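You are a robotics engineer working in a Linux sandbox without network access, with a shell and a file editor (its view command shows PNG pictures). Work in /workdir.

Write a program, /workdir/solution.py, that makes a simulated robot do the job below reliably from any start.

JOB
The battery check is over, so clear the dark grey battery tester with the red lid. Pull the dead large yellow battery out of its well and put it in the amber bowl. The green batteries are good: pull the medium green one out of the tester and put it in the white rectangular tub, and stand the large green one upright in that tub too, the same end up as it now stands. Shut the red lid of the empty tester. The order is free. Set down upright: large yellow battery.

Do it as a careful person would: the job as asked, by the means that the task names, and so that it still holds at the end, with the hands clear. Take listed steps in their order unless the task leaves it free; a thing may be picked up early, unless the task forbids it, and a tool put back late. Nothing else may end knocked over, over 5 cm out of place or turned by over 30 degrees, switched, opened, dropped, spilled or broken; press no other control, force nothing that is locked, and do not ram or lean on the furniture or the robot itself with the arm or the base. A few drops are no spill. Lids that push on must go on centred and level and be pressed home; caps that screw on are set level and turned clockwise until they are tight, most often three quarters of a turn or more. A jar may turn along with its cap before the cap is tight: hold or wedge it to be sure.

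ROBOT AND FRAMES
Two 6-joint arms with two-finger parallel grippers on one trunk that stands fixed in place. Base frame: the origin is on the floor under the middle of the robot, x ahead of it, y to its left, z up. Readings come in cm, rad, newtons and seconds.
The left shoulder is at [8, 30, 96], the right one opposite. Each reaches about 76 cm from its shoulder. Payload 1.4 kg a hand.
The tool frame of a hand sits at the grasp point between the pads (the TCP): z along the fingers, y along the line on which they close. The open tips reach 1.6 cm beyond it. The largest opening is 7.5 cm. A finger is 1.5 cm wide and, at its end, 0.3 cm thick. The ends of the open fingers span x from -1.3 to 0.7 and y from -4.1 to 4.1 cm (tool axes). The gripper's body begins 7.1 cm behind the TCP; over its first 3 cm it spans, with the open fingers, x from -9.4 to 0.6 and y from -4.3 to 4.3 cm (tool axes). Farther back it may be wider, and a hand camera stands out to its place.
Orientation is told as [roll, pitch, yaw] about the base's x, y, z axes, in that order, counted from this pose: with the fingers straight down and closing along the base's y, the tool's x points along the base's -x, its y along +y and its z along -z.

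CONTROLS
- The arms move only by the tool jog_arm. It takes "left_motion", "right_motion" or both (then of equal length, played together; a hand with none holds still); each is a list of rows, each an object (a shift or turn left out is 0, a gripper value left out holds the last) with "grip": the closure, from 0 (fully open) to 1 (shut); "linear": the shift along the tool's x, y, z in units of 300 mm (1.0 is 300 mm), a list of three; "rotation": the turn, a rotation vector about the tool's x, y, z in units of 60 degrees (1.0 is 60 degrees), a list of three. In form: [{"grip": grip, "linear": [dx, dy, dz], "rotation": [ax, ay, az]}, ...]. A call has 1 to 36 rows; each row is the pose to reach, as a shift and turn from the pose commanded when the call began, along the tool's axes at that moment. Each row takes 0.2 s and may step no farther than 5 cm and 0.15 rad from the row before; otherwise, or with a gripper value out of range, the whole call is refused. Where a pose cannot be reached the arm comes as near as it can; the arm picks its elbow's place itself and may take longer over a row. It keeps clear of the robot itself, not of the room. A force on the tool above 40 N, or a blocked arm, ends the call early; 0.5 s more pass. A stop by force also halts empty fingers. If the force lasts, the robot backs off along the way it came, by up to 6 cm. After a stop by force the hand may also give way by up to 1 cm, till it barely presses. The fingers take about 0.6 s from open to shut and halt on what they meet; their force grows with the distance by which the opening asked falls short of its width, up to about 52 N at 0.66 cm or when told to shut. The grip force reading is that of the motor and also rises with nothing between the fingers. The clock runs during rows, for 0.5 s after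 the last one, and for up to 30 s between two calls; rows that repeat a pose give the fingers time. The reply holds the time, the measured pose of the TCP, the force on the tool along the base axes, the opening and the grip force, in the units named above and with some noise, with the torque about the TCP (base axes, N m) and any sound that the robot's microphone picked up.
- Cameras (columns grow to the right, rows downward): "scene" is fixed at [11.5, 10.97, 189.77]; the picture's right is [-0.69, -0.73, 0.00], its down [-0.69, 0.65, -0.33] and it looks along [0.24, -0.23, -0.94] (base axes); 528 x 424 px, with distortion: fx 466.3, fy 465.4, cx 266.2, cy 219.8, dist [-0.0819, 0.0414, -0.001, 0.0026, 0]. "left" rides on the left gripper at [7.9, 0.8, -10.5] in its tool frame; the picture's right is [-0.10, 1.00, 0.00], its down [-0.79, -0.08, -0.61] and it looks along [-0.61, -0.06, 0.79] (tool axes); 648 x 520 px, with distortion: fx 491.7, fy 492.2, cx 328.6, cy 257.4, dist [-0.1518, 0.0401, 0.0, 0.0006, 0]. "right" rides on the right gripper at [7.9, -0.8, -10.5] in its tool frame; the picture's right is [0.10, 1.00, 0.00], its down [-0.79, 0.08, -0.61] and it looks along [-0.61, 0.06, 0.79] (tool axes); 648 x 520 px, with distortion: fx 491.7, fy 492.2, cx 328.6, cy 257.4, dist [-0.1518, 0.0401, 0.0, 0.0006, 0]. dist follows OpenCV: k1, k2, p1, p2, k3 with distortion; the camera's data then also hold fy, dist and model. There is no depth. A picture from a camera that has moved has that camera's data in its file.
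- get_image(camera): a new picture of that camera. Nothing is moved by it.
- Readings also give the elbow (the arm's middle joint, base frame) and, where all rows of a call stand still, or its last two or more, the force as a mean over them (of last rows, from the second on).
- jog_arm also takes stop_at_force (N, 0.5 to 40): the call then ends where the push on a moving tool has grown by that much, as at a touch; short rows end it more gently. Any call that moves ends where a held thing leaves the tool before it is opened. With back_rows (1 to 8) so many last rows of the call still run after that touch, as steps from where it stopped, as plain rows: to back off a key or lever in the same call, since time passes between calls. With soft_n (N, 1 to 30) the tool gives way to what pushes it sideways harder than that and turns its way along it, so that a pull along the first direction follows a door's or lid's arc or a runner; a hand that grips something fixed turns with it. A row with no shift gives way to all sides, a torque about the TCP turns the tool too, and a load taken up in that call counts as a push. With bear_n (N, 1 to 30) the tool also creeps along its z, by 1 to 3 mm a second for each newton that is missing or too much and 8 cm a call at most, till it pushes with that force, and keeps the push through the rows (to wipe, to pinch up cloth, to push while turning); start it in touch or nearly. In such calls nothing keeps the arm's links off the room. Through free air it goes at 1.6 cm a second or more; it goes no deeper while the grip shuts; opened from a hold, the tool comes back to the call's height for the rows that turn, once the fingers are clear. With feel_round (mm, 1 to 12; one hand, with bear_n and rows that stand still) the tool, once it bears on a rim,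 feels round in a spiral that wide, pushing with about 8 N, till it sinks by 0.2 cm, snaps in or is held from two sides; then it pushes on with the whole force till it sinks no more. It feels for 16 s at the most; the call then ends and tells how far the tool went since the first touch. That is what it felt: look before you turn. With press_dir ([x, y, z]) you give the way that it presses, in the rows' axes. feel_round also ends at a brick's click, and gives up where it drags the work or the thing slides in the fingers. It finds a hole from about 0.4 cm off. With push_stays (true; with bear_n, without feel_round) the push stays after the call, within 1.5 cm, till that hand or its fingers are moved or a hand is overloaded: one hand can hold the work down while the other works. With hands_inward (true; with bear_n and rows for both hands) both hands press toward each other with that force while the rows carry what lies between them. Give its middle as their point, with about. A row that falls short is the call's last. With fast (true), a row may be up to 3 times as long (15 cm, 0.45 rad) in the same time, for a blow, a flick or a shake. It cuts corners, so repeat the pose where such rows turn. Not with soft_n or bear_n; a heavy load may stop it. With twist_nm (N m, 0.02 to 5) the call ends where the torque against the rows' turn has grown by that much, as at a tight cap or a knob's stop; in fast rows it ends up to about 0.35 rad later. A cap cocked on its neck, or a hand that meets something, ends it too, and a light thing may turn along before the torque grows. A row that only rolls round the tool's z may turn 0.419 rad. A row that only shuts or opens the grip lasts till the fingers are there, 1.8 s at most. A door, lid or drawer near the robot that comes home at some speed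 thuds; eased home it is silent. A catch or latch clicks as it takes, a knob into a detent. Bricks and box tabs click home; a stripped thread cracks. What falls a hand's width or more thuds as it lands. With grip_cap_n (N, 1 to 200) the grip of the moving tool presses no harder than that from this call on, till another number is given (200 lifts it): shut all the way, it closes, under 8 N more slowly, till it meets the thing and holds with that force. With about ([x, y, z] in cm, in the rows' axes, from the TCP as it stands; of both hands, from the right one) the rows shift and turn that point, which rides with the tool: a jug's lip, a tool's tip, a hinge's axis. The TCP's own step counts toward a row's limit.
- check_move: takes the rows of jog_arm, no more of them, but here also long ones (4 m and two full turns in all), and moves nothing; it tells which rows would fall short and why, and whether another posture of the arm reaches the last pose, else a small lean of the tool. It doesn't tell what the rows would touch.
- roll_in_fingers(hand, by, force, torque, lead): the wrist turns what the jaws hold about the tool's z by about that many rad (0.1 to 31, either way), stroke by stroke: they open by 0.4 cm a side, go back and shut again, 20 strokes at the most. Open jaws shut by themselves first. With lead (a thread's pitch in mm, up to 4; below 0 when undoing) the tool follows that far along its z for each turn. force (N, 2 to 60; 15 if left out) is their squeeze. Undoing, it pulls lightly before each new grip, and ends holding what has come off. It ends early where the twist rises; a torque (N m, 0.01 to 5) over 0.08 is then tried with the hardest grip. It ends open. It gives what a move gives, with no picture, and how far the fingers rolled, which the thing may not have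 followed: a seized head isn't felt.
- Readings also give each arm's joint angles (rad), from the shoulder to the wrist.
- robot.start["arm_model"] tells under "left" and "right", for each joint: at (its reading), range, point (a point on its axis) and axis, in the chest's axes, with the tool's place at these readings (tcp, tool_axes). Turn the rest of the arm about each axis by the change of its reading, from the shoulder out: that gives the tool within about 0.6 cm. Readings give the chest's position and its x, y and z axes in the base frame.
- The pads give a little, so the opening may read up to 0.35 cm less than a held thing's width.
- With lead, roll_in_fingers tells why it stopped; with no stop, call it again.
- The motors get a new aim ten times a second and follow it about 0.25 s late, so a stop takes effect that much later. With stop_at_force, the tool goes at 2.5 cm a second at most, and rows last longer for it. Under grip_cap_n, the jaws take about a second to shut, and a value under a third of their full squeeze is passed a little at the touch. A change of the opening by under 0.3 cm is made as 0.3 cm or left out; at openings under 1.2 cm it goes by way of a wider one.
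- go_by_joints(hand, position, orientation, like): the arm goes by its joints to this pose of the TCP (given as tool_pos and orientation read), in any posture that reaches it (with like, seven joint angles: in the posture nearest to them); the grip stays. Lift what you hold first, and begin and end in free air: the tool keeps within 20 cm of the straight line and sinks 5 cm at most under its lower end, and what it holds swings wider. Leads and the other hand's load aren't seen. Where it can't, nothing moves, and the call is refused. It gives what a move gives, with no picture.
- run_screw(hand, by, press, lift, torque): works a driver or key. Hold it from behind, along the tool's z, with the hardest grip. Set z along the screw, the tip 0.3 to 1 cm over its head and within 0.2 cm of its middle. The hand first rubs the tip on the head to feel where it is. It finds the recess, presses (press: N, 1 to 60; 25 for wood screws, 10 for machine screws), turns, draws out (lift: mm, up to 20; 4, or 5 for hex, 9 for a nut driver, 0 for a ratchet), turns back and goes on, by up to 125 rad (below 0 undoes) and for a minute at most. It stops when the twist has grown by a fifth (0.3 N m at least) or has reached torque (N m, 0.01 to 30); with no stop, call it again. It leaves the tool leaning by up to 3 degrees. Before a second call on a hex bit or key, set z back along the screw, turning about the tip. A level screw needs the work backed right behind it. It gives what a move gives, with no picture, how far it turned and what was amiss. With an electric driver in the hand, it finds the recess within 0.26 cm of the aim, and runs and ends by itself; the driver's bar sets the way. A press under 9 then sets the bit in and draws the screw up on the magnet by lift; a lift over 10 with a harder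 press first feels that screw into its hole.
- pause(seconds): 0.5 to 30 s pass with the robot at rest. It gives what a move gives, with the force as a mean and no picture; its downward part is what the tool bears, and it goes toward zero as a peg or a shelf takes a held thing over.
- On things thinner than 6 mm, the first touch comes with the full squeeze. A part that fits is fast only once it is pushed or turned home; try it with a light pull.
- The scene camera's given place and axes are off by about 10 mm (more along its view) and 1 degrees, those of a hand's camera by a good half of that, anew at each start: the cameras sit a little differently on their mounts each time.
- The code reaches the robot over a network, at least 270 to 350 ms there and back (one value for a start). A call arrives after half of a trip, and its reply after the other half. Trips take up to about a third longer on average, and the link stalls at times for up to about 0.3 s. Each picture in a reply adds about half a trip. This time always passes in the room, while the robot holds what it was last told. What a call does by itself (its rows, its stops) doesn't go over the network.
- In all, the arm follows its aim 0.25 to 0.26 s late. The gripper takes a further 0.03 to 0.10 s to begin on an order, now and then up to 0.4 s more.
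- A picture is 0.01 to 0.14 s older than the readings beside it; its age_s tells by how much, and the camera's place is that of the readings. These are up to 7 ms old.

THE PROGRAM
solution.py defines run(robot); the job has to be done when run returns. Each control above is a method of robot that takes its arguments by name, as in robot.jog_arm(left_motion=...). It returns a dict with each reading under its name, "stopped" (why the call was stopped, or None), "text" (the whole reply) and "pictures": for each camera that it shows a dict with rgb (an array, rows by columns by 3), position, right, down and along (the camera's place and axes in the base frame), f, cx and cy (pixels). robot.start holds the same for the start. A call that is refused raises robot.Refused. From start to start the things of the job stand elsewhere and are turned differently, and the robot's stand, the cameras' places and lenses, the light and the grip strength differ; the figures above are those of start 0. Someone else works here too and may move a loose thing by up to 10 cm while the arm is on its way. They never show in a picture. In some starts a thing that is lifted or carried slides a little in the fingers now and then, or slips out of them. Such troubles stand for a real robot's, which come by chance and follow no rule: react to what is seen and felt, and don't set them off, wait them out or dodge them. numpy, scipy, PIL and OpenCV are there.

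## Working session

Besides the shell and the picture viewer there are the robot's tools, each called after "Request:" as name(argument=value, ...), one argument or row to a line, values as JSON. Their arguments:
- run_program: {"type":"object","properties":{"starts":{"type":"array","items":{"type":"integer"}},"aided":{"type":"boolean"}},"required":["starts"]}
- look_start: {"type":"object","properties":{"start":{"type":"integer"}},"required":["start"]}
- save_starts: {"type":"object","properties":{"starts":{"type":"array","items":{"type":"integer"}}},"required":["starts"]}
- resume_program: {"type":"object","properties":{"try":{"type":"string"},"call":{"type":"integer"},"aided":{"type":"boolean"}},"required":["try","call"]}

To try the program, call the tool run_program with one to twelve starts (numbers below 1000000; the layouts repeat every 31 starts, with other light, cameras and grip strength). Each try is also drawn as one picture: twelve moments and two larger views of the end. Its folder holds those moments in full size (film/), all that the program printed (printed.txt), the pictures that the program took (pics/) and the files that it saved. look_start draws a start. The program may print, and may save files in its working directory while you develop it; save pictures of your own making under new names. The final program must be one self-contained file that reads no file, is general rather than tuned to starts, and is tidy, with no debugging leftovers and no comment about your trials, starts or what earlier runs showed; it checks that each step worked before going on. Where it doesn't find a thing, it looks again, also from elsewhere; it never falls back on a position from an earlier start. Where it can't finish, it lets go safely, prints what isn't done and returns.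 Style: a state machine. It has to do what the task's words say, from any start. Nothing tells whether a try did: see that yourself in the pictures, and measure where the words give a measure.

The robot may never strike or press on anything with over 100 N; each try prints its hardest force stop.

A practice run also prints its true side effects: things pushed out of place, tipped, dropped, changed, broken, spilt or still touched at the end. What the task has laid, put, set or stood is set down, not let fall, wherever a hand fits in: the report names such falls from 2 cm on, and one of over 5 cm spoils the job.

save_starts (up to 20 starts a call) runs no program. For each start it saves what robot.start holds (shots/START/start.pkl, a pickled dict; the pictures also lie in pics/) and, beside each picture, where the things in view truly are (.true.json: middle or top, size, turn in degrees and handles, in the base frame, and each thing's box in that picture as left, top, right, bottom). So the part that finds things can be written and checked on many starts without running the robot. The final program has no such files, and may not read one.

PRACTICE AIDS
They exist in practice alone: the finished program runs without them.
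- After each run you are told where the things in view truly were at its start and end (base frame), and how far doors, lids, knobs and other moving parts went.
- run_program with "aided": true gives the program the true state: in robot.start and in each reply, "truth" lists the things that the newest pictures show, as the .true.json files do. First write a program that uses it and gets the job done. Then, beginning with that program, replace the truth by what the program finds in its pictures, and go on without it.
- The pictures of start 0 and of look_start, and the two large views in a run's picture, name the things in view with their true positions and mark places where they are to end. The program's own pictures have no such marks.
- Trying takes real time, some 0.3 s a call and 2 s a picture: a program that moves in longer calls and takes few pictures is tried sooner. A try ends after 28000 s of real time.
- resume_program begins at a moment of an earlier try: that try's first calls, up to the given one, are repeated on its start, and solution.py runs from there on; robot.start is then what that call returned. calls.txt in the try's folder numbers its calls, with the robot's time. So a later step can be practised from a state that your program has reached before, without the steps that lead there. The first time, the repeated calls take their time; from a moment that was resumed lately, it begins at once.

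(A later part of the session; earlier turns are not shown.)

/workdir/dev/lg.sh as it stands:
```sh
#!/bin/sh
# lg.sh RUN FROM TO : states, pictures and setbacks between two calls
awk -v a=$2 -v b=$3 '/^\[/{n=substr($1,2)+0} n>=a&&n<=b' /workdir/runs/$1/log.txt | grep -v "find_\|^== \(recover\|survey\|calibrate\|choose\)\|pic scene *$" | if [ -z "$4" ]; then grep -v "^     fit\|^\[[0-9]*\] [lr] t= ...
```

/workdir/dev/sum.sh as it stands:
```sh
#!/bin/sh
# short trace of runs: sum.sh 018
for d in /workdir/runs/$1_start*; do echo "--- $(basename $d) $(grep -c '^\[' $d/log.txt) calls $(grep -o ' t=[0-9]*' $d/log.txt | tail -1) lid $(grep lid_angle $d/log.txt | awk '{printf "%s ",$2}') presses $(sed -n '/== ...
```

```bash
cd /workdir; dev/lg.sh 073_start189 0 900 | grep -v "^\[[0-9]*\] pic \(left\|right\) *$\|end_ev\|patches\|^== \(search\|reach\|close\|lift\|release\|verify\|carry\)\|plan (" | cut -c1-175 | head -64
```

```text
[7] pic scene bowl[60.0, 37.0, 93.6] large[54.0, 11.7, 94.4] large[67.0, 18.4, 95.6] lid[70.4, 15.0, 101.3]a100.0 medium[67.0, 14.2, 96.2] tub[60.8, -12.8, 93.4]
[9] pic left tester[66.2, 15.0, 95.0]
== aim large green top o5.8 ruNone push None right t 55 tilt 55 yaw 41 slope 0 skew 0 at [52.63 11.53 94.64] up [0. 0. 1.]
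[34] pic right large[54.0, 11.6, 97.0]t1
!! staged drop large green [55.36  1.54 99.8 ]
!! SETBACK carry staged drop
[43] pic scene large[51.9, -0.1, 93.1]t90
== examine large green 
== aim large green neck o4.9 ruNone push None left t 57 tilt 32 yaw 8 slope 18 skew 18 at [50.79  0.49 93.11] up [-0.94 -0.35  0.01]
[71] pic left large[52.0, 0.2, 96.1]t90
     route [([ 48.53,  -0.27, 100.25]), ([ 49.92,  -1.47, 102.98]), ([ 57.91,  -7.21, 103.1 ]), ([ 57.91,  -7.21, 103.1 ])]
[76] pic left large[60.2, -8.6, 100.2]t3
== lower large green place [58.81 -7.81 91.8 ] axis [-0.  0.  1.] c1.3 True held [ 1.71 -0.07  2.08] [-0.9   0.02 -0.44]
[89] pic left large[60.3, -8.7, 94.8]
== aim large yellow top o4.0 ruNone push None left t 58 tilt 58 yaw -10 slope 0 skew 0 at [66.37 19.18 95.65] up [0. 0. 1.]
[105] pic left large[67.0, 18.6, 97.9]t1 lid[70.1, 15.3, 101.3]a100.0 medium[66.7, 14.4, 96.2] tester[65.9, 15.1, 95.0]
!! staged drop large yellow [ 60.79  33.17 102.81]
!! SETBACK carry staged drop
[114] pic scene large[60.0, 37.9, 93.7]t90
== aim large yellow side o5.1 ruNone push None left t -54 tilt 36 yaw -8 slope 6 skew 6 at [58.59 39.15 93.88] up [-0.98  0.18 -0.01]
[137] pic left large[60.1, 38.1, 96.4]t90
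     route [([ 57.99,  39.37, 100.33]), ([ 54.41,  28.1 , 100.31]), ([ 50.82,  16.83, 100.29]), ([ 50.82,  16.83, 100.29])]
[141] pic left large[52.5, 15.3, 99.5]t92
== lower large yellow place [51.07 16.05 91.4 ] axis [-0.14  0.99 -0.05] c12.2 False held [-0.04  0.    1.16] [ 0.82  0.01 -0.57]
[154] pic left large[52.3, 15.1, 93.1]t90
== aim large yellow neck o5.1 ruNone push None left t 65 tilt 28 yaw -64 slope -13 skew 8 at [51.33 15.85 93.07] up [-0.14  0.99 -0.02]
[172] pic left large[52.2, 15.1, 95.8]t90
     route [([ 50.53,  18.09, 102.99]), ([ 54.39,  28.07, 105.35]), ([ 58.25,  38.06, 105.08]), ([ 58.25,  38.06, 102.58])]
[176] pic left large[60.7, 36.8, 100.3]t1
[177] pic scene large[60.7, 36.8, 100.2]t1
== lower large yellow place [59.5  38.25 92.1 ] axis [-0. -0.  1.] c2.6 True held [1.3  0.02 1.91] [-0.92 -0.03 -0.38]
[191] pic left large[61.6, 37.1, 95.0]
== aim medium green top o3.9 ruNone push None left t 55 tilt 55 yaw -14 slope 0 skew 0 at [66.1  15.15 96.2 ] up [0. 0. 1.]
[214] pic left medium[66.8, 14.5, 98.7]t1 tester[65.9, 15.2, 95.0]
!! staged drop medium green [57.88 10.89 99.44]
!! SETBACK carry staged drop
[223] pic scene lid[70.2, 15.4, 101.3]a100.0 medium[56.6, 15.2, 92.7]t90
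== aim medium green side o4.4 ruNone push None left t -45 tilt 45 yaw -61 slope 0 skew 6 at [55.49 16.06 92.67] up [-0.38  0.92  0.  ]
[245] pic left medium[56.7, 15.2, 95.5]t89
     route [([55.2 , 16.39, 99.36]), ([51.4 , 10.4 , 99.46]), ([47.61,  4.42, 99.59]), ([47.61,  4.42, 99.59])]
[249] pic left medium[48.8, 3.5, 99.6]t84
== lower medium green place [48.07  4.15 91.4 ] axis [-0.86  0.51  0.08] c4.0 False held [-0.07 -0.    0.74] [ 0.71  0.   -0.7 ]
[263] pic left medium[49.5, 3.1, 92.7]t90
== aim medium green ends o7.5 ruNone push None right t 70 tilt 36 yaw 54 slope -6 skew 85 at [48.52  3.68 92.7 ] up [-0.86  0.5  -0.03]
[278] pic right medium[49.3, 3.1, 95.7]t96
     route [([47.87,  2.85, 99.93]), ([48.33, -9.31, 99.87]), ([ 59.63, -16.33,  99.55]), ([ 59.63, -16.33,  99.55])]
[281] pic right medium[61.5, -16.1, 98.9]t93
== lower medium green place [ 60.44 -16.44  91.8 ] axis [ 0.16  0.98 -0.08] c2.7 True held [-0.03  0.03  0.93] [0.01 1.   0.02]
[297] pic right large[60.7, -8.1, 94.8] medium[61.3, -15.8, 93.1]t90
== check_lid  
     lid_angle 99
== pull_lid  
== press_lid  
[311] pic left lid[67.5, 15.3, 99.3]a4.0
[315] l t=550 n=9 read=[ 64.82  15.67 100.34] F=[ 8.2 -2.2  2.9] w=0.0 gf=36.4  ['heard: click']
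== check_lid  
[319] pic left lid[67.5, 15.3, 99.2]a-0.0
     lid_angle 0
== inspect  
== finish  
```

```bash
cd /workdir && dev/lg.sh 073_start201 0 900 | grep -v "^\[[0-9]*\] pic \(left\|right\) *$\|end_ev\|patches\|^== \(search\|reach\|close\|lift\|release\|verify\|carry\)\|plan (" | cut -c1-175 | head -56
```

```text
[7] pic scene bowl[65.4, 34.7, 93.6] large[50.3, 2.4, 94.4] large[67.0, 18.4, 95.6] lid[70.4, 15.0, 101.3]a100.0 medium[67.0, 14.2, 96.2] tub[57.5, -13.4, 93.4]
[9] pic left tester[66.2, 15.0, 95.0]
== aim large green top o5.8 ruNone push None right t 45 tilt 45 yaw 36 slope 0 skew 0 at [50.41  0.5  94.17] up [0. 0. 1.]
[37] pic right large[50.1, 2.4, 97.1]t1
!! staged drop large green [ 50.54  -0.42 100.03]
!! SETBACK carry staged drop
[46] pic scene large[52.3, 2.8, 94.4]
== examine large green 
== aim large green top o5.8 ruNone push None right t 45 tilt 45 yaw 35 slope 0 skew 0 at [52.08  1.19 95.33] up [0. 0. 1.]
[70] pic right large[51.8, 2.3, 94.6]
== put_back large green 
[78] pic scene large[52.3, 2.6, 94.4]
== examine large green 
== aim large green top o5.8 ruNone push None left t 58 tilt 58 yaw -30 slope 0 skew 0 at [52.46  1.31 94.56] up [0. 0. 1.]
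[98] pic left large[51.8, 2.6, 97.2]t1
     route [([ 51.34,   1.48, 102.39]), ([ 52.62,  -4.51, 102.35]), ([ 53.9 , -10.49, 102.31]), ([ 53.9 , -10.49, 102.31])]
[100] l t=209 n=11 read=[ 54.54  -9.47 104.4 ] F=[0.9 0.2 0.7] w=0.0 gf=41.0 stopped in row 11 (left hand): the held thing left the tool; 
!! SETBACK carry the left arm stopped: stopped in row 11 (left hand): the held thing left the tool; 
[105] pic scene large[54.6, -7.1, 94.8]
== aim large green top o5.8 ruNone push None left t 58 tilt 58 yaw -58 slope 0 skew 0 at [54.33 -9.11 94.61] up [0. 0. 1.]
[127] pic left large[54.6, -7.1, 97.4]
     route [([ 54.19,  -8.6 , 102.18]), ([ 53.62,  -9.05, 102.18]), ([ 53.05,  -9.5 , 102.17]), ([ 53.05,  -9.5 , 102.17])]
[130] pic left large[53.2, -8.0, 100.1]t5
== lower large green place [ 54.76 -11.18  91.8 ] axis [-0.  0.  1.] c1.6 True held [ 1.44 -0.    0.7 ] [-0.81 -0.02 -0.58]
[145] pic left large[55.2, -10.1, 94.8]
== aim large yellow top o4.0 ruNone push None left t 55 tilt 55 yaw -11 slope 0 skew 0 at [67.26 16.96 95.65] up [0. 0. 1.]
[162] pic left large[67.0, 18.6, 98.0]t1 lid[70.2, 15.2, 101.3]a100.0 medium[66.8, 14.3, 96.2] tester[66.0, 15.1, 95.0]
     route [([ 65.36,  17.83, 104.99]), ([ 65.07,  25.48, 104.96]), ([ 64.77,  33.13, 104.92]), ([ 65.76,  33.2 , 102.42])]
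[165] pic left large[66.1, 34.2, 100.8]t3
== lower large yellow place [65.75 33.25 92.1 ] axis [0. 0. 1.] c0.0 True held [1.36 0.07 1.19] [-0.8 -0.  -0.6]
[178] pic left large[66.4, 34.0, 95.0]
== aim medium green top o3.9 ruNone push None left t 55 tilt 55 yaw -14 slope 0 skew 0 at [66.63 13.38 96.08] up [0. 0. 1.]
[194] pic left lid[70.1, 15.1, 101.3]a100.0 medium[66.6, 14.2, 98.9]t1 tester[65.9, 15.0, 95.0]
!! staged drop medium green [61.    9.31 99.54]
!! SETBACK carry staged drop
[203] pic scene medium[55.5, 8.7, 93.9]
== aim medium green top o5.1 ruNone push None right t 50 tilt 50 yaw 37 slope 0 skew 0 at [56.29  6.91 92.97] up [0. 0. 1.]
[229] pic right medium[55.4, 8.6, 96.4]t1
     route [([ 52.65,   5.1 , 103.56]), ([ 55.87,  -6.41, 103.56]), ([ 59.08, -17.93, 103.55]), ([ 59.08, -17.93, 101.05])]
[232] pic right medium[59.3, -15.9, 99.8]t1
== lower medium green place [ 59.24 -17.82  91.8 ] axis [0. 0. 1.] c0.5 True held [0.58 0.03 0.85] [-0.78  0.02 -0.62]
[247] pic right medium[59.7, -15.9, 94.3]
== check_lid  
     lid_angle 100
== pull_lid  
== press_lid  
[256] pic left lid[67.4, 15.1, 99.3]a4.0 tester[65.8, 15.1, 95.0]
[273] l t=509 n=13 read=[ 64.28  15.2  101.72] F=[10.1 -2.3  4. ] w=0.0 gf=38.2  ['heard: click']
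== check_lid  
[277] pic left lid[67.4, 15.1, 99.2]a-0.0
     lid_angle 0
== inspect  
== finish  
```

```bash
cd /workdir && dev/sum.sh 073 | grep -v "== \(search\|examine\)\|staged"; dev/lg.sh 073_start201 48 72 all | grep -v "end_ev" | awk '/^== /{st=$2} /fit/{if (st!="search") print; next} {print}' | cut -c1-150; grep -n "stopped\|force" runs/073_start207/log.txt | cut -c1-250
```

```text
--- 073_start186 197 calls  t=336 lid 100 1  presses 7 clicks 1
[66] rop medium green battery [ 42.81 -28.3  100.22]
--- 073_start189 330 calls  t=588 lid 99 0  presses 10 clicks 1
[36] rop large green battery [55.36  1.54 99.8 ]
[107] rop large yellow battery [ 60.79  33.17 102.81]
[216] rop medium green battery [57.88 10.89 99.44]
--- 073_start192 229 calls  t=437 lid 100 0  presses 10 clicks 1
[119] rop medium green battery [58.99  3.15 99.92]
[156] reach the medium green battery has moved
--- 073_start195 166 calls  t=314 lid 100 1  presses 9 clicks 1
[98] rop medium green battery [ 50.07   1.28 100.02]
--- 073_start198 219 calls  t=426 lid 100 0  presses 7 clicks 1
[106] rop medium green battery [58.7  -0.04 99.64]
[145] reach the medium green battery has moved
--- 073_start201 288 calls  t=548 lid 100 0  presses 20 clicks 1
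[39] rop large green battery [ 50.54  -0.42 100.03]
[100] carry the left arm stopped: stopped in row 11 (left hand): the held thing left the tool; the commanded pose is
[196] rop medium green battery [61.    9.31 99.54]
--- 073_start204 260 calls  t=491 lid 100 1  presses 8 clicks 1
[33] rop large green battery [ 41.89  -3.32 100.37]
[161] rop medium green battery [ 48.32  -8.19 102.67]
[186] reach something is in the way of the fingers
--- 073_start207 328 calls  t=592 lid 100 1  presses 14 clicks 1
[67] rop large yellow battery [ 47.96  21.66 103.12]
[118] reach the large yellow battery has moved
[214] rop medium green battery [ 36.01 -20.23  99.83]
[48] l t=107 n=24 read=[ 39.73   1.57 107.3 ] F=[-3.7  4.8 -4.5] w=7.5 gf=0.1  
[49] pic left 
     fit [52.19  0.79 92.98] up=[-0.   -0.02 -1.  ] f=0.65 
     fit [52.3   0.81 94.16] up=[0.02 0.02 1.  ] f=0.90 
     fit [52.2   0.93 93.04] up=[-0.11 -0.99  0.01] f=0.43 
     fit [52.64  2.16 92.83] up=[ 0.1   0.99 -0.01] f=0.42 
     fit [50.16  0.74 92.69] up=[-1.   -0.01 -0.03] f=0.30 
     fit [51.45  0.8  92.68] up=[ 0.98 -0.05  0.18] f=0.36 
     fit [49.25  1.77 94.89] up=[ 0.44 -0.62 -0.65] f=0.36 
     fit [52.39  0.81 94.09] up=[0.02 0.02 1.  ] f=0.88 
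     fit [51.57  0.86 94.6 ] up=[-0.1   0.03  0.99] f=0.72 
     fit [52.31  0.81 94.15] up=[0.02 0.02 1.  ] f=0.91 
== examine large green 
[50] l t=114 n=22 read=[ 27.63  16.21 107.57] F=[ 0.4 -2.3  3. ] w=7.5 gf=0.1  
[51] pic left 
     fit [52.08  1.19 95.33] up=[ 0.01 -0.    1.  ] f=0.89 
     plan ('large green', ('right', 'top', 1.0))
[52] l t=121 n=22 read=[ 26.29  44.49 108.74] F=[ 1.2 -1.3 -1.8] w=7.5 gf=0.1  
== aim large green top o5.8 ruNone push None right t 45 tilt 45 yaw 35 slope 0 skew 0 at [52.08  1.19 95.33] up [0. 0. 1.]
[53] r t=126 n=20 read=[ 42.41  -3.66 107.09] F=[-4.6 -4.6 -3.9] w=7.5 gf=0.1  
[54] r t=128 n=4 read=[ 44.75  -1.89 103.04] F=[-0.5 -0.8  2.3] w=7.5 gf=0.0  
[55] pic right 
     fit [52.    0.93 94.42] up=[0.   0.02 1.  ] f=0.86 
[56] r t=130 n=4 read=[48.48  0.53 97.92] F=[-1.2  0.   1.3] w=5.8 gf=0.1  
== reach large green 
[57] r t=132 n=3 read=[49.42  1.15 96.77] F=[-5.1 -3.7 -0.9] w=5.8 gf=0.0  
[58] r t=132 n=1 read=[49.54  1.21 96.86] F=[-2.1 -0.9 -0.1] w=5.8 gf=0.0  
[59] r t=134 n=1 read=[49.4   1.02 96.45] F=[-5.3 -4.2 -1. ] w=5.8 gf=0.2  
[60] r t=135 n=1 read=[49.36  0.96 96.44] F=[-0.4  0.4 -0.8] w=5.8 gf=0.1  
[61] pic right 
     fit [51.91  0.82 94.54] up=[-0.    0.01  1.  ] f=0.77 tool [-1.71 -0.02  3.57]
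[62] r t=138 n=7 read=[52.3   2.9  96.89] F=[-6.4 -4.2 -2.9] w=5.8 gf=0.0  
[63] r t=139 n=1 read=[52.16  2.93 96.8 ] F=[-8.7 -5.3 -2.3] w=5.8 gf=0.0  
== close large green 
[64] r t=140 n=3 read=[52.26  2.88 96.74] F=[-4.4 -2.5  0.4] w=3.2 gf=52.5  
== lift large green 
[65] r t=143 n=7 read=[51.95  2.69 98.91] F=[-4.9 -3.5  0.2] w=3.15 gf=53.3  
[66] r t=144 n=1 read=[52.02  2.78 99.1 ] F=[-0.9 -0.7 -0.3] w=3.15 gf=53.0  
[67] r t=145 n=1 read=[52.09  2.86 99.14] F=[4.  2.4 0.7] w=3.15 gf=53.1  
[68] r t=146 n=1 read=[52.23  2.82 99.05] F=[7.9 7.1 0.9] w=3.15 gf=53.0  
[69] r t=147 n=1 read=[52.2   2.9  99.19] F=[3.  1.7 0.5] w=3.15 gf=52.8  
[70] pic right large[51.8, 2.3, 94.6]
     fit [51.32  0.3  95.58] up=[-0.04 -0.02  1.  ] f=0.59 tool [ 2.47 -0.    1.79]
     fit [51.36  0.33 94.83] up=[0.   0.02 1.  ] f=0.81 tool [ 2.96 -0.01  2.35]
== put_back large green 
[71] r t=150 n=3 read=[52.25  2.98 99.05] F=[5.5 5.5 0.7] w=3.15 gf=52.8  
[72] r t=151 n=3 read=[52.35  2.99 99.02] F=[5.  4.2 3. ] w=3.15 gf=52.7  
602:[313] l t=557 n=9 read=[ 50.44   9.65 101.91] F=[ 4.9 -2.2  3.9] w=0.0 gf=0.5 stopped in row 4 (left hand): the force on the tool passed its limit at 40 N (the readings are from after the stop); the commanded pose is now the measured one ['heard:
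```

```bash
cd /workdir && cat src/60_plan.py
```

```text
# ---------------------------------------------------------------- planning

Grasp = namedtuple("Grasp", "cost hand axes kind opening push run_up", defaults=[None] * 6)
Spot = namedtuple("Spot", "cost point is_home")
Way = namedtuple("Way", "cost axes axis")
Place = namedtuple("Place", "cost spot way")


def hand_spheres(opening):
    """Spheres (x, y, z, radius in the tool frame) that cover the fingers, the gripper and its camera."""
    half = opening / 2
    finger = np.array([[0.2, half + 0.1, 1.3, 0.4], [0.1, half + 0.3, -1, 0.6], [-1.5, half + 0.3, -1, 0.6],
                       [-0.3, half + 0.8, -3, 1.0], [-0.6, half + 1.2, -5, 1.3], [-4, half + 1.2, -5, 1.3],
                       [-1.4, 3, -9, 2.1], [-7.4, 3, -9, 2.1]])
    return np.vstack([finger, finger * [1, -1, 1, 1], [[8.6, 0, -11.4, 2.2], [4, 0, -11.5, 1.2]]])


def attitudes(sides, rolls):
    """Axes of a tool that works straight ahead of its arm, from these angles of the wrist, each with its cost."""
    return [(0.8 * abs(side) + 0.3 * abs(roll) + 1.5 * abs(tilt - 35 * DEG),
             tool_axes(0, tilt) @ rot([side, 0, 0]) @ rot(roll * UP))
            for tilt, side, roll in product(np.arange(0, 66, 5) * DEG, np.array(sides) * DEG, np.array(rolls) * DEG)]


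def by_cost(options):
    return sorted(options, key=lambda option: option.cost)


def cheapest(options, complete, best):
    """The best of the options once each has the rest of its cost added, unless none beats the best so far."""
    for option in by_cost(options):
        if option.cost < best.cost:
            best = by_cost([best, complete(option)])[0]
    return best


def gripped(held, kind):
    """A battery's pose in the tool frame once the closing fingers have centred it and turned it square."""
    axis = held.R[:, 2]
    square = axis * ([0, 1, 0] if kind == "ends" else [1, 0, 1])
    return Pose(held.p * [1, 0, 1], rot(between(axis, square)) @ held.R)


def standing_tilt(axis):
    """The tilt of the tool at which this axis, given in the tool frame, points straight up."""
    return np.arctan2(-axis[0], -axis[2])


class Planner:
    """Chooses a grasp, the spot where the battery is set down, and the way there.

    A battery on its end is taken by its "top". A fallen one that lies across the arm is taken by its "neck" with
    the wrist rolled over, so that it can be turned upright. Otherwise it is taken by its "side" or its "ends" and
    laid down anew, or the fingertips "rake" it out into the open first.
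    """

    TILTS = np.arange(30, 69, 2.5) * DEG
    TURNS = np.array([0, -10, 10, -20, 20, -30, 30, -40, 40]) * DEG
    DEPTH, SHORT, PAD, ROLL, SLIDE = 1.5, 0.3, 0.85, 4.5, 8
    CARRY_HEIGHT, HOVER = 6.2, 1.5
    RELAY_COST, RAKE_COST, HOPELESS = 3, 3, 40

    def __init__(self, hands, scene):
        self.hands, self.scene, self.tried = hands, scene, []
        self.attitudes = attitudes(range(-40, 41, 10), range(-108, 109, 12))
        self.rakes = attitudes((-20, 0, 20), range(-90, 91, 30))

    def rooms(self, hand, stops, cell, held=None):
        """The room that the arm, with the battery if it is held, has at each (pose, opening)."""
        points = []
        for pose, opening in stops:
            spheres = hand_spheres(opening)
            if held:
                spheres = np.vstack([spheres, np.c_[held.outer(cell.rims), np.zeros(len(cell.rims))]])
            points.append(np.vstack([pose.outer(spheres[:, :3]), hand.arm.forearm(pose)]))
        points, forearm = np.array(points), (0, len(points[0]) - len(spheres))
        over_floor = points[..., 2] - self.scene.floor_at(points) + np.pad(2 * (spheres[:, 2] > -4), forearm)
        radii = np.pad(spheres[:, 3], forearm, constant_values=3.5)
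        return (np.minimum(self.scene.room(points, cell), over_floor) - radii).min(1)

    def cost(self, hand, stops, cell, may_graze=False):
        margin = hand.margin(*[pose for pose, _ in stops])
        if margin < 0.4:
            return np.inf
        room = self.rooms(hand, stops, cell).min()
        touch = 0 if may_graze else max(0, -0.8 - room)
        return 0.5 * max(0, 2.5 - margin) + 2 * max(0, 1 - room) + 10 * max(0, -room) + 40 * touch

    # ---- taking hold

    def tip_room(self, cell, grasp):
        """How far behind the axis of a fallen battery the TCP has to stay for the fingertips to clear the floor."""
        dip = np.abs(grasp.axes[2]) @ [0.65, grasp.opening / 2 + 0.27, 1.6]
        height = cell.height(cell.pose) + (grasp.kind == "neck") * self.DEPTH * cell.pose.R[2, 2]
        return max(self.PAD, (dip + 0.25 - height) / -grasp.axes[2, 2])

    def approach(self, cell, grasp):
        """Poses to pause just before the battery, and to grip it."""
        axes, middle = grasp.axes, cell.pose.p
        if grasp.kind == "top":
            grip = Pose(middle + (cell.length / 2 - self.DEPTH) * UP - self.SHORT * ahead(axes), axes)
            walled = max(self.scene.tub.depth(middle), self.scene.bowl.depth(middle)) > 0
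            return grip.shifted(2 * walled * UP - 3.6 * ahead(axes)), grip
        if grasp.kind == "rake":
            way = unit(grasp.push)
            behind = grasp.run_up + (cell.length / 2 if abs(way @ cell.pose.R[:, 2]) > 0.5 else cell.radius)
            tip = middle - behind * way + (cell.radius - 1.6 + 0.65 * abs(axes[2, 0])) * UP
            grip = Pose(tip - 1.6 * axes[:, 2], axes)
            return grip.shifted(3 * UP), grip
        point = cell.pose.outer((grasp.kind == "neck") * (cell.length / 2 - self.DEPTH) * UP)
        grip = Pose(point - self.tip_room(cell, grasp) * axes[:, 2], axes)
        return grip.shifted(without(1.5 * UP, axes[:, 1]) - 2 * axes[:, 2]), grip

    def outlook(self, cell, grasp):
        """The pose from which the hand has a look at the battery before it goes near."""
        out = heading(grasp.hand.radial(cell.pose.p))
        tilt = np.arctan2(grasp.axes[:, 2] @ out, -grasp.axes[2, 2])
        axes = rot(np.clip(tilt - 42 * DEG, -15 * DEG, 14 * DEG) * np.cross(UP, out)) @ grasp.axes
        look = Pose(cell.pose.p - axes @ [-2.5, 0, 11.5], axes)
        return look.shifted(max(0, COUNTER + 9 - look.p[2]) * UP)

    def rate(self, cell, grasp):
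        """The grasp with the cost of its reach and room added. Nothing else may come between the closing fingers."""
        before, grip = self.approach(cell, grasp)
        if grasp.cost == np.inf or grasp.hand.margin(grip) < 0.4:
            return grasp._replace(cost=np.inf)
        stops = [(self.outlook(cell, grasp), grasp.opening), (before, grasp.opening)]
        if grasp.kind == "rake":
            stops += [(grip.shifted(share * grasp.push), 0) for share in ((grasp.run_up < 0) / 4, 0.5, 1)]
        else:
            shut = cell.span(grasp.kind)
            stops += [(before.toward(grip, 0.5), grasp.opening), (grip, grasp.opening),
                      (grip, (grasp.opening + shut) / 2), (grip.shifted(3 * UP), shut)]
        return grasp._replace(cost=grasp.cost + self.cost(grasp.hand, stops, cell, grasp.kind == "rake"))

    def well_cost(self, cell, yaw):
        """The fingers pass best between two batteries when the neighbour lies a little farther off."""
        turn = wrap(yaw - bearing(self.scene.tester.pose.R[:, 0]))
        for other in self.scene.others(cell):
            if other.in_well:
                away = turn * np.sign(other.well[1] - cell.well[1]) / DEG
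                return (away - 8) ** 2 / 400 if -16 < away < 30 else np.inf
        return (turn / DEG) ** 2 / 1500 if abs(turn) < 36 * DEG else np.inf

    def standing_grasps(self, cell, hand):
        """The best grasp at each tilt of the tool."""
        radial = hand.radial(cell.pose.p)
        if cell.in_well:
            gap = 0.8 if any(other.in_well for other in self.scene.others(cell)) else 1.4
        else:
            gap = 0.8 if self.scene.room(cell.pose.outer(cell.rims[2::3]), cell).min() < 1.5 else 2.6
        costs = [0.8 * abs(turn) + (self.well_cost(cell, radial + turn) if cell.in_well else 0) for turn in self.TURNS]
        return [by_cost(self.rate(cell, Grasp(cost + abs(tilt - 45 * DEG), hand, tool_axes(radial + turn, tilt),
                                              "top", 2 * cell.radius + gap))
                        for turn, cost in zip(self.TURNS, costs))[0] for tilt in self.TILTS]

    def fallen_grasps(self, cell, hand):
        """All ways to take or rake a fallen battery, not yet rated."""
        axis, facing, grasps = cell.pose.R[:, 2], rot(hand.radial(cell.pose.p) * UP), []
        detour = 3 * ramp(hand.distance(self.scene.home(cell).pose.p), 58, 68)
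        for cost, axes in self.attitudes:
            axes = facing @ axes
            skew, tilt = np.arcsin(min(1, abs(axis @ axes[:, 1]))), standing_tilt(axis @ axes)
            cost += (6 if lies(cell.pose) else 1) * axes[2, 1] ** 2 + 6 * cell.upright + detour
            if skew > 78 * DEG:
                grasps.append(Grasp(cost + 1 + 30 * np.cos(skew) ** 2, hand, axes, "ends", FULL_OPENING))
            for dislike, gap in ((0, 1.6), (1.5, 0.8)) if skew < 28 * DEG else ():
                side = Grasp(cost + dislike + 8 * skew ** 2, hand, axes, "side",
                             (2 * cell.radius + 2 * np.sin(skew)) / np.cos(skew) + gap)
                grasps.append(side)
                if cell.upright and 25 * DEG < tilt < 78 * DEG and skew < 20 * DEG:
                    grasps.append(side._replace(kind="neck", cost=side.cost - 6 + 6 * max(0, tilt - 55 * DEG)))
        return [grasp for grasp in grasps if self.tip_room(cell, grasp) < 1.25]

    def cost_after(self, cell, push):
        """What it will cost to take a fallen battery once it has been pushed so."""
        start, axis = cell.pose, cell.pose.R[:, 2]
        middle = np.r_[(start.p + push)[:2], self.scene.floor_at(start.p + push) + cell.radius]
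        cell.pose = Pose(middle, rot(between(axis, axis * [1, 1, 0])) @ start.R)
        cramping = max(0, 2 - self.scene.room(cell.pose.outer(cell.rims), cell).min())
        rake_on = 13 + cramping + 0.5 * max(0, min(hand.distance(middle) for hand in self.hands) - 58)
        grasps = [grasp for hand in self.hands for grasp in self.fallen_grasps(cell, hand)]
        cost = cheapest(grasps, partial(self.rate, cell), Grasp(rake_on)).cost
        cell.pose = start
        return cost

    def rake_strokes(self, cell):
        """All ways, not yet rated, to roll or slide a fallen battery until it more than grazes something.

        The fingertips come down behind it or, with a run-up below zero, on its flank.
        """
        scene, core, strokes = self.scene, cell.pose.outer(cell.core), []
        across, tightest = unit(np.cross(UP, cell.pose.R[:, 2])), min(scene.room(core, cell).min(), cell.radius) - 0.6
        ways = [(across, self.ROLL, 0)] + [(np.cross(UP, across), self.SLIDE, 1)] * int(lies(cell.pose))
        for (way, most, dislike), side in product(ways, (-1, 1)):
            pushes = np.arange(0, most + 0.1, 0.5)[:, None] * side * way
            *_, push = takewhile(lambda push: scene.room(core + push, cell).min() + norm(push) / 4 > tightest, pushes)
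            if norm(push) > 1.7 and scene.is_counter(cell.pose.p + push):
                dislike += self.RAKE_COST + self.cost_after(cell, push)
                strokes += [Grasp(cost + dislike + 2 * (run_up < 0), hand, rot(hand.radial(cell.pose.p) * UP) @ axes,
                                  "rake", 0, push, run_up)
                            for hand, (cost, axes), run_up in product(self.hands, self.rakes, (1.0, -0.7))]
        return strokes

    def with_sequel(self, cell, grasp):
        """A grasp by the top with the cost of setting the battery down added. To lay it, a flat grasp is best."""
        if cell.upright and not stands(cell.pose):
            return grasp._replace(cost=grasp.cost + 25 * max(0, -grasp.axes[2, 2] - 0.5))
        held = gripped(self.approach(cell, grasp)[1].inverse() @ cell.pose, grasp.kind)
        return grasp._replace(cost=grasp.cost + self.best_place(cell, grasp.hand, held, grasp.axes).cost)

    def plan(self, cell, present):
        """The cheapest grasp, or None. The present hand is liked better, and what has failed here before less."""
        failed = [grasp for place, grasp in self.tried if norm(place - cell.pose.p) < 1.5]

        def weighed(grasp):
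            alike = [0.7 + 2 * (np.trace(old.axes.T @ grasp.axes) > 2.93) for old in failed if old.kind == grasp.kind]
            return grasp._replace(cost=grasp.cost + sum(alike) + 0.4 * (grasp.hand is not present))

        options, complete = ((self.standing_grasps, self.with_sequel) if on_end(cell.pose)
                             else (self.fallen_grasps, self.rate))
        grasps = [weighed(grasp) for hand in self.hands for grasp in options(cell, hand)]
        best = cheapest(grasps, partial(complete, cell), Grasp(self.HOPELESS))
        if not on_end(cell.pose) and best.cost > self.RAKE_COST + 2:
            best = cheapest(map(weighed, self.rake_strokes(cell)), partial(self.rate, cell), best)
        return best if best.hand else None

    # ---- setting down

    def stance(self, cell, held, spot, way):
        """The tool's pose in which the held battery rests on the spot with its axis as the way has it."""
        axes = rot(between(way.axes @ held.R[:, 2], way.axis)) @ way.axes
        return Pose(spot.point + cell.height(Pose(spot.point, axes @ held.R)) * UP - axes @ held.p, axes)

    def place_cost(self, cell, hand, held, spot, way):
        down, opening = self.stance(cell, held, spot, way), cell.release_opening(held)
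        margin = hand.margin(down, down.shifted(self.HOVER * UP))
        if margin < 0.1:
            return np.inf
        cost = self.cost(hand, [(down, opening), (hand.within_reach(down.shifted(5 * UP)), opening)], cell)
        cost += 2 * max(0, 1 - margin)
        if cell.upright and way.axis[2] < 0.8:
            neck_room = self.scene.room(spot.point + 4 * way.axis + 2 * UP, cell)
            cost += 6 * spot.is_home + 0.4 * max(0, hand.distance(spot.point) - 51) + max(0, 4 - neck_room)
        return cost

    def elbow_room(self, cell, point):
        gaps = [norm((other.pose.p - point)[:2]) for other in self.scene.others(cell)]
        return max(0, 7.5 - min(gaps, default=9)) ** 2 / 2

    def home_spots(self, cell, hand):
        """Spots in the battery's home. One that leaves room for another battery is liked better."""
        scene, home, spots = self.scene, self.scene.home(cell), []
        shared = any(other.home == cell.home and not scene.is_done(other) for other in scene.cells if other is not cell)
        for point in home.spots():
            off = home.pose.inner(point)
            cost = 0.6 * max(0, 6 - home.depth(point)) + 0.05 * norm(off[:2]) + self.elbow_room(cell, point)
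            if shared:
                cost += max(0, 4 - abs(off[0])) - 0.08 * (point - home.pose.p) @ heading(hand.radial(point)) + 0.5
            spots.append(Spot(cost, point, True))
        return spots

    def relay_spots(self, cell):
        """Free spots on the counter from which the hand on the home's side can take the battery on."""
        scene, spots, detour = self.scene, [], self.RELAY_COST + max(0, cell.times_taken - 4)
        taker = min(self.hands, key=lambda hand: hand.distance(scene.home(cell).pose.p))
        for x, y in product(range(-21, 0, 3), range(-51, 52, 3)):
            point = np.r_[scene.tester.pose.p[:2] + [x, y], COUNTER]
            room = -max(thing.depth(point) for thing in (scene.tub, scene.bowl, scene.tester))
            if room > 3.5 and (x < -9 or abs(y) < 19) and scene.is_counter(point):
                cost = 0.4 * max(0, 7 - room) + 0.3 * max(0, taker.distance(point) - 54) + 0.02 * abs(y)
                spots.append(Spot(detour + cost + self.elbow_room(cell, point), point, False))
        return spots

    def ways_down(self, cell, held, axes):
        """Ways for a tool straight ahead of its arm to stand the held battery, or else to lay it.

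        It may be let go leaning a little. One that has yet to be stood up is laid across the arm.
        """
        axis, ways = unit(held.R[:, 2] * [1, 0, 1]), []
        for end in (1,) if cell.upright else (1, -1):
            tilt = standing_tilt(end * axis)
            for lean, turn in product(np.array([0, 6, 12, 18, -8, -16]) * DEG, np.array([0, -20, 20, -40, 40]) * DEG):
                if 0 < tilt - lean < 70 * DEG and abs(held.R[1, 2]) < 0.5:
                    down = tool_axes(turn, tilt - lean)
                    ways.append(Way(0.8 * abs(turn) + 3 * bool(lean) + 12 * lean ** 2, down, down @ axis))
        for cost, down in () if ways and abs(axes[2] @ axis) > 0.9 else self.attitudes:
            laid = down @ held.R[:, 2]
            if abs(laid[2]) < 0.3:
                askew = abs(bearing(laid)) - 108 * DEG
                cost += 12 * laid[2] ** 2 + 4 * down[2, 1] ** 2 + cell.upright * (8 + 8 * askew ** 2)
                ways.append(Way(cost, down, laid))
        return by_cost(ways)

    def best_place(self, cell, hand, held, axes):
        """The cheapest spot and way to set down a battery that is held by a tool with these axes."""
        def best_of(spots, best):
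            for spot in by_cost(spots):
                facing = rot(hand.radial(spot.point) * UP)
                for way in ways:
                    if spot.cost + way.cost >= best.cost:
                        break
                    way = Way(way.cost, facing @ way.axes, facing @ way.axis)
                    if np.trace(axes.T @ way.axes) > -0.3:
                        cost = spot.cost + way.cost + self.place_cost(cell, hand, held, spot, way)
                        best = by_cost([best, Place(cost, spot, way)])[0]
            return best

        ways = self.ways_down(cell, held, axes)
        at_home = best_of(self.home_spots(cell, hand), Place(self.HOPELESS, None, None))
        return at_home if at_home.cost < self.RELAY_COST else best_of(self.relay_spots(cell), at_home)

    # ---- carrying

    def route(self, cell, hand, held, down):
        """Poses that take the held battery over its spot with most room, and no higher than is needed."""
        def at_height(pose, rise):
            for _ in range(2):
                lowest = (pose @ held).outer(cell.rims)[:, 2].min()
                pose = hand.within_reach(pose.shifted((COUNTER + self.CARRY_HEIGHT + rise - lowest) * UP))
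            return pose

        start, routes = hand.goal, []
        risen = start.p[2] - at_height(start, 0).p[2]
        rises = [rise for rise in (0, 2.5, 5, 9) if rise > min(risen - 1.5, 4)]
        for rise, (back, bow) in product(rises, ((0, 0), (4, 0), (0, 6), (4, 6), (4, 12))):
            first, last = at_height(start.shifted(-back * ahead(start.R)), rise), at_height(down, rise)
            middle = first.toward(last, 0.5)
            middle = at_height(middle.shifted(-bow * heading(hand.radial(middle.p))), rise)
            way = [first, middle, last, at_height(down, 0)]
            poses = [first] + [pose for a, b in zip(way, way[1:]) for pose in a.steps_to(b, 1.5, 0.2)][:-1]
            rooms = self.rooms(hand, [(pose, hand.width) for pose in poses], cell, held)
            cost = 0.5 * rise + 0.1 * (back + bow) + (np.maximum(0, 1.5 - rooms) ** 2).sum()
            routes.append((cost + 10 * max(0, -hand.margin(*poses)), way))
        return min(routes, key=lambda route: route[0])[1]
```

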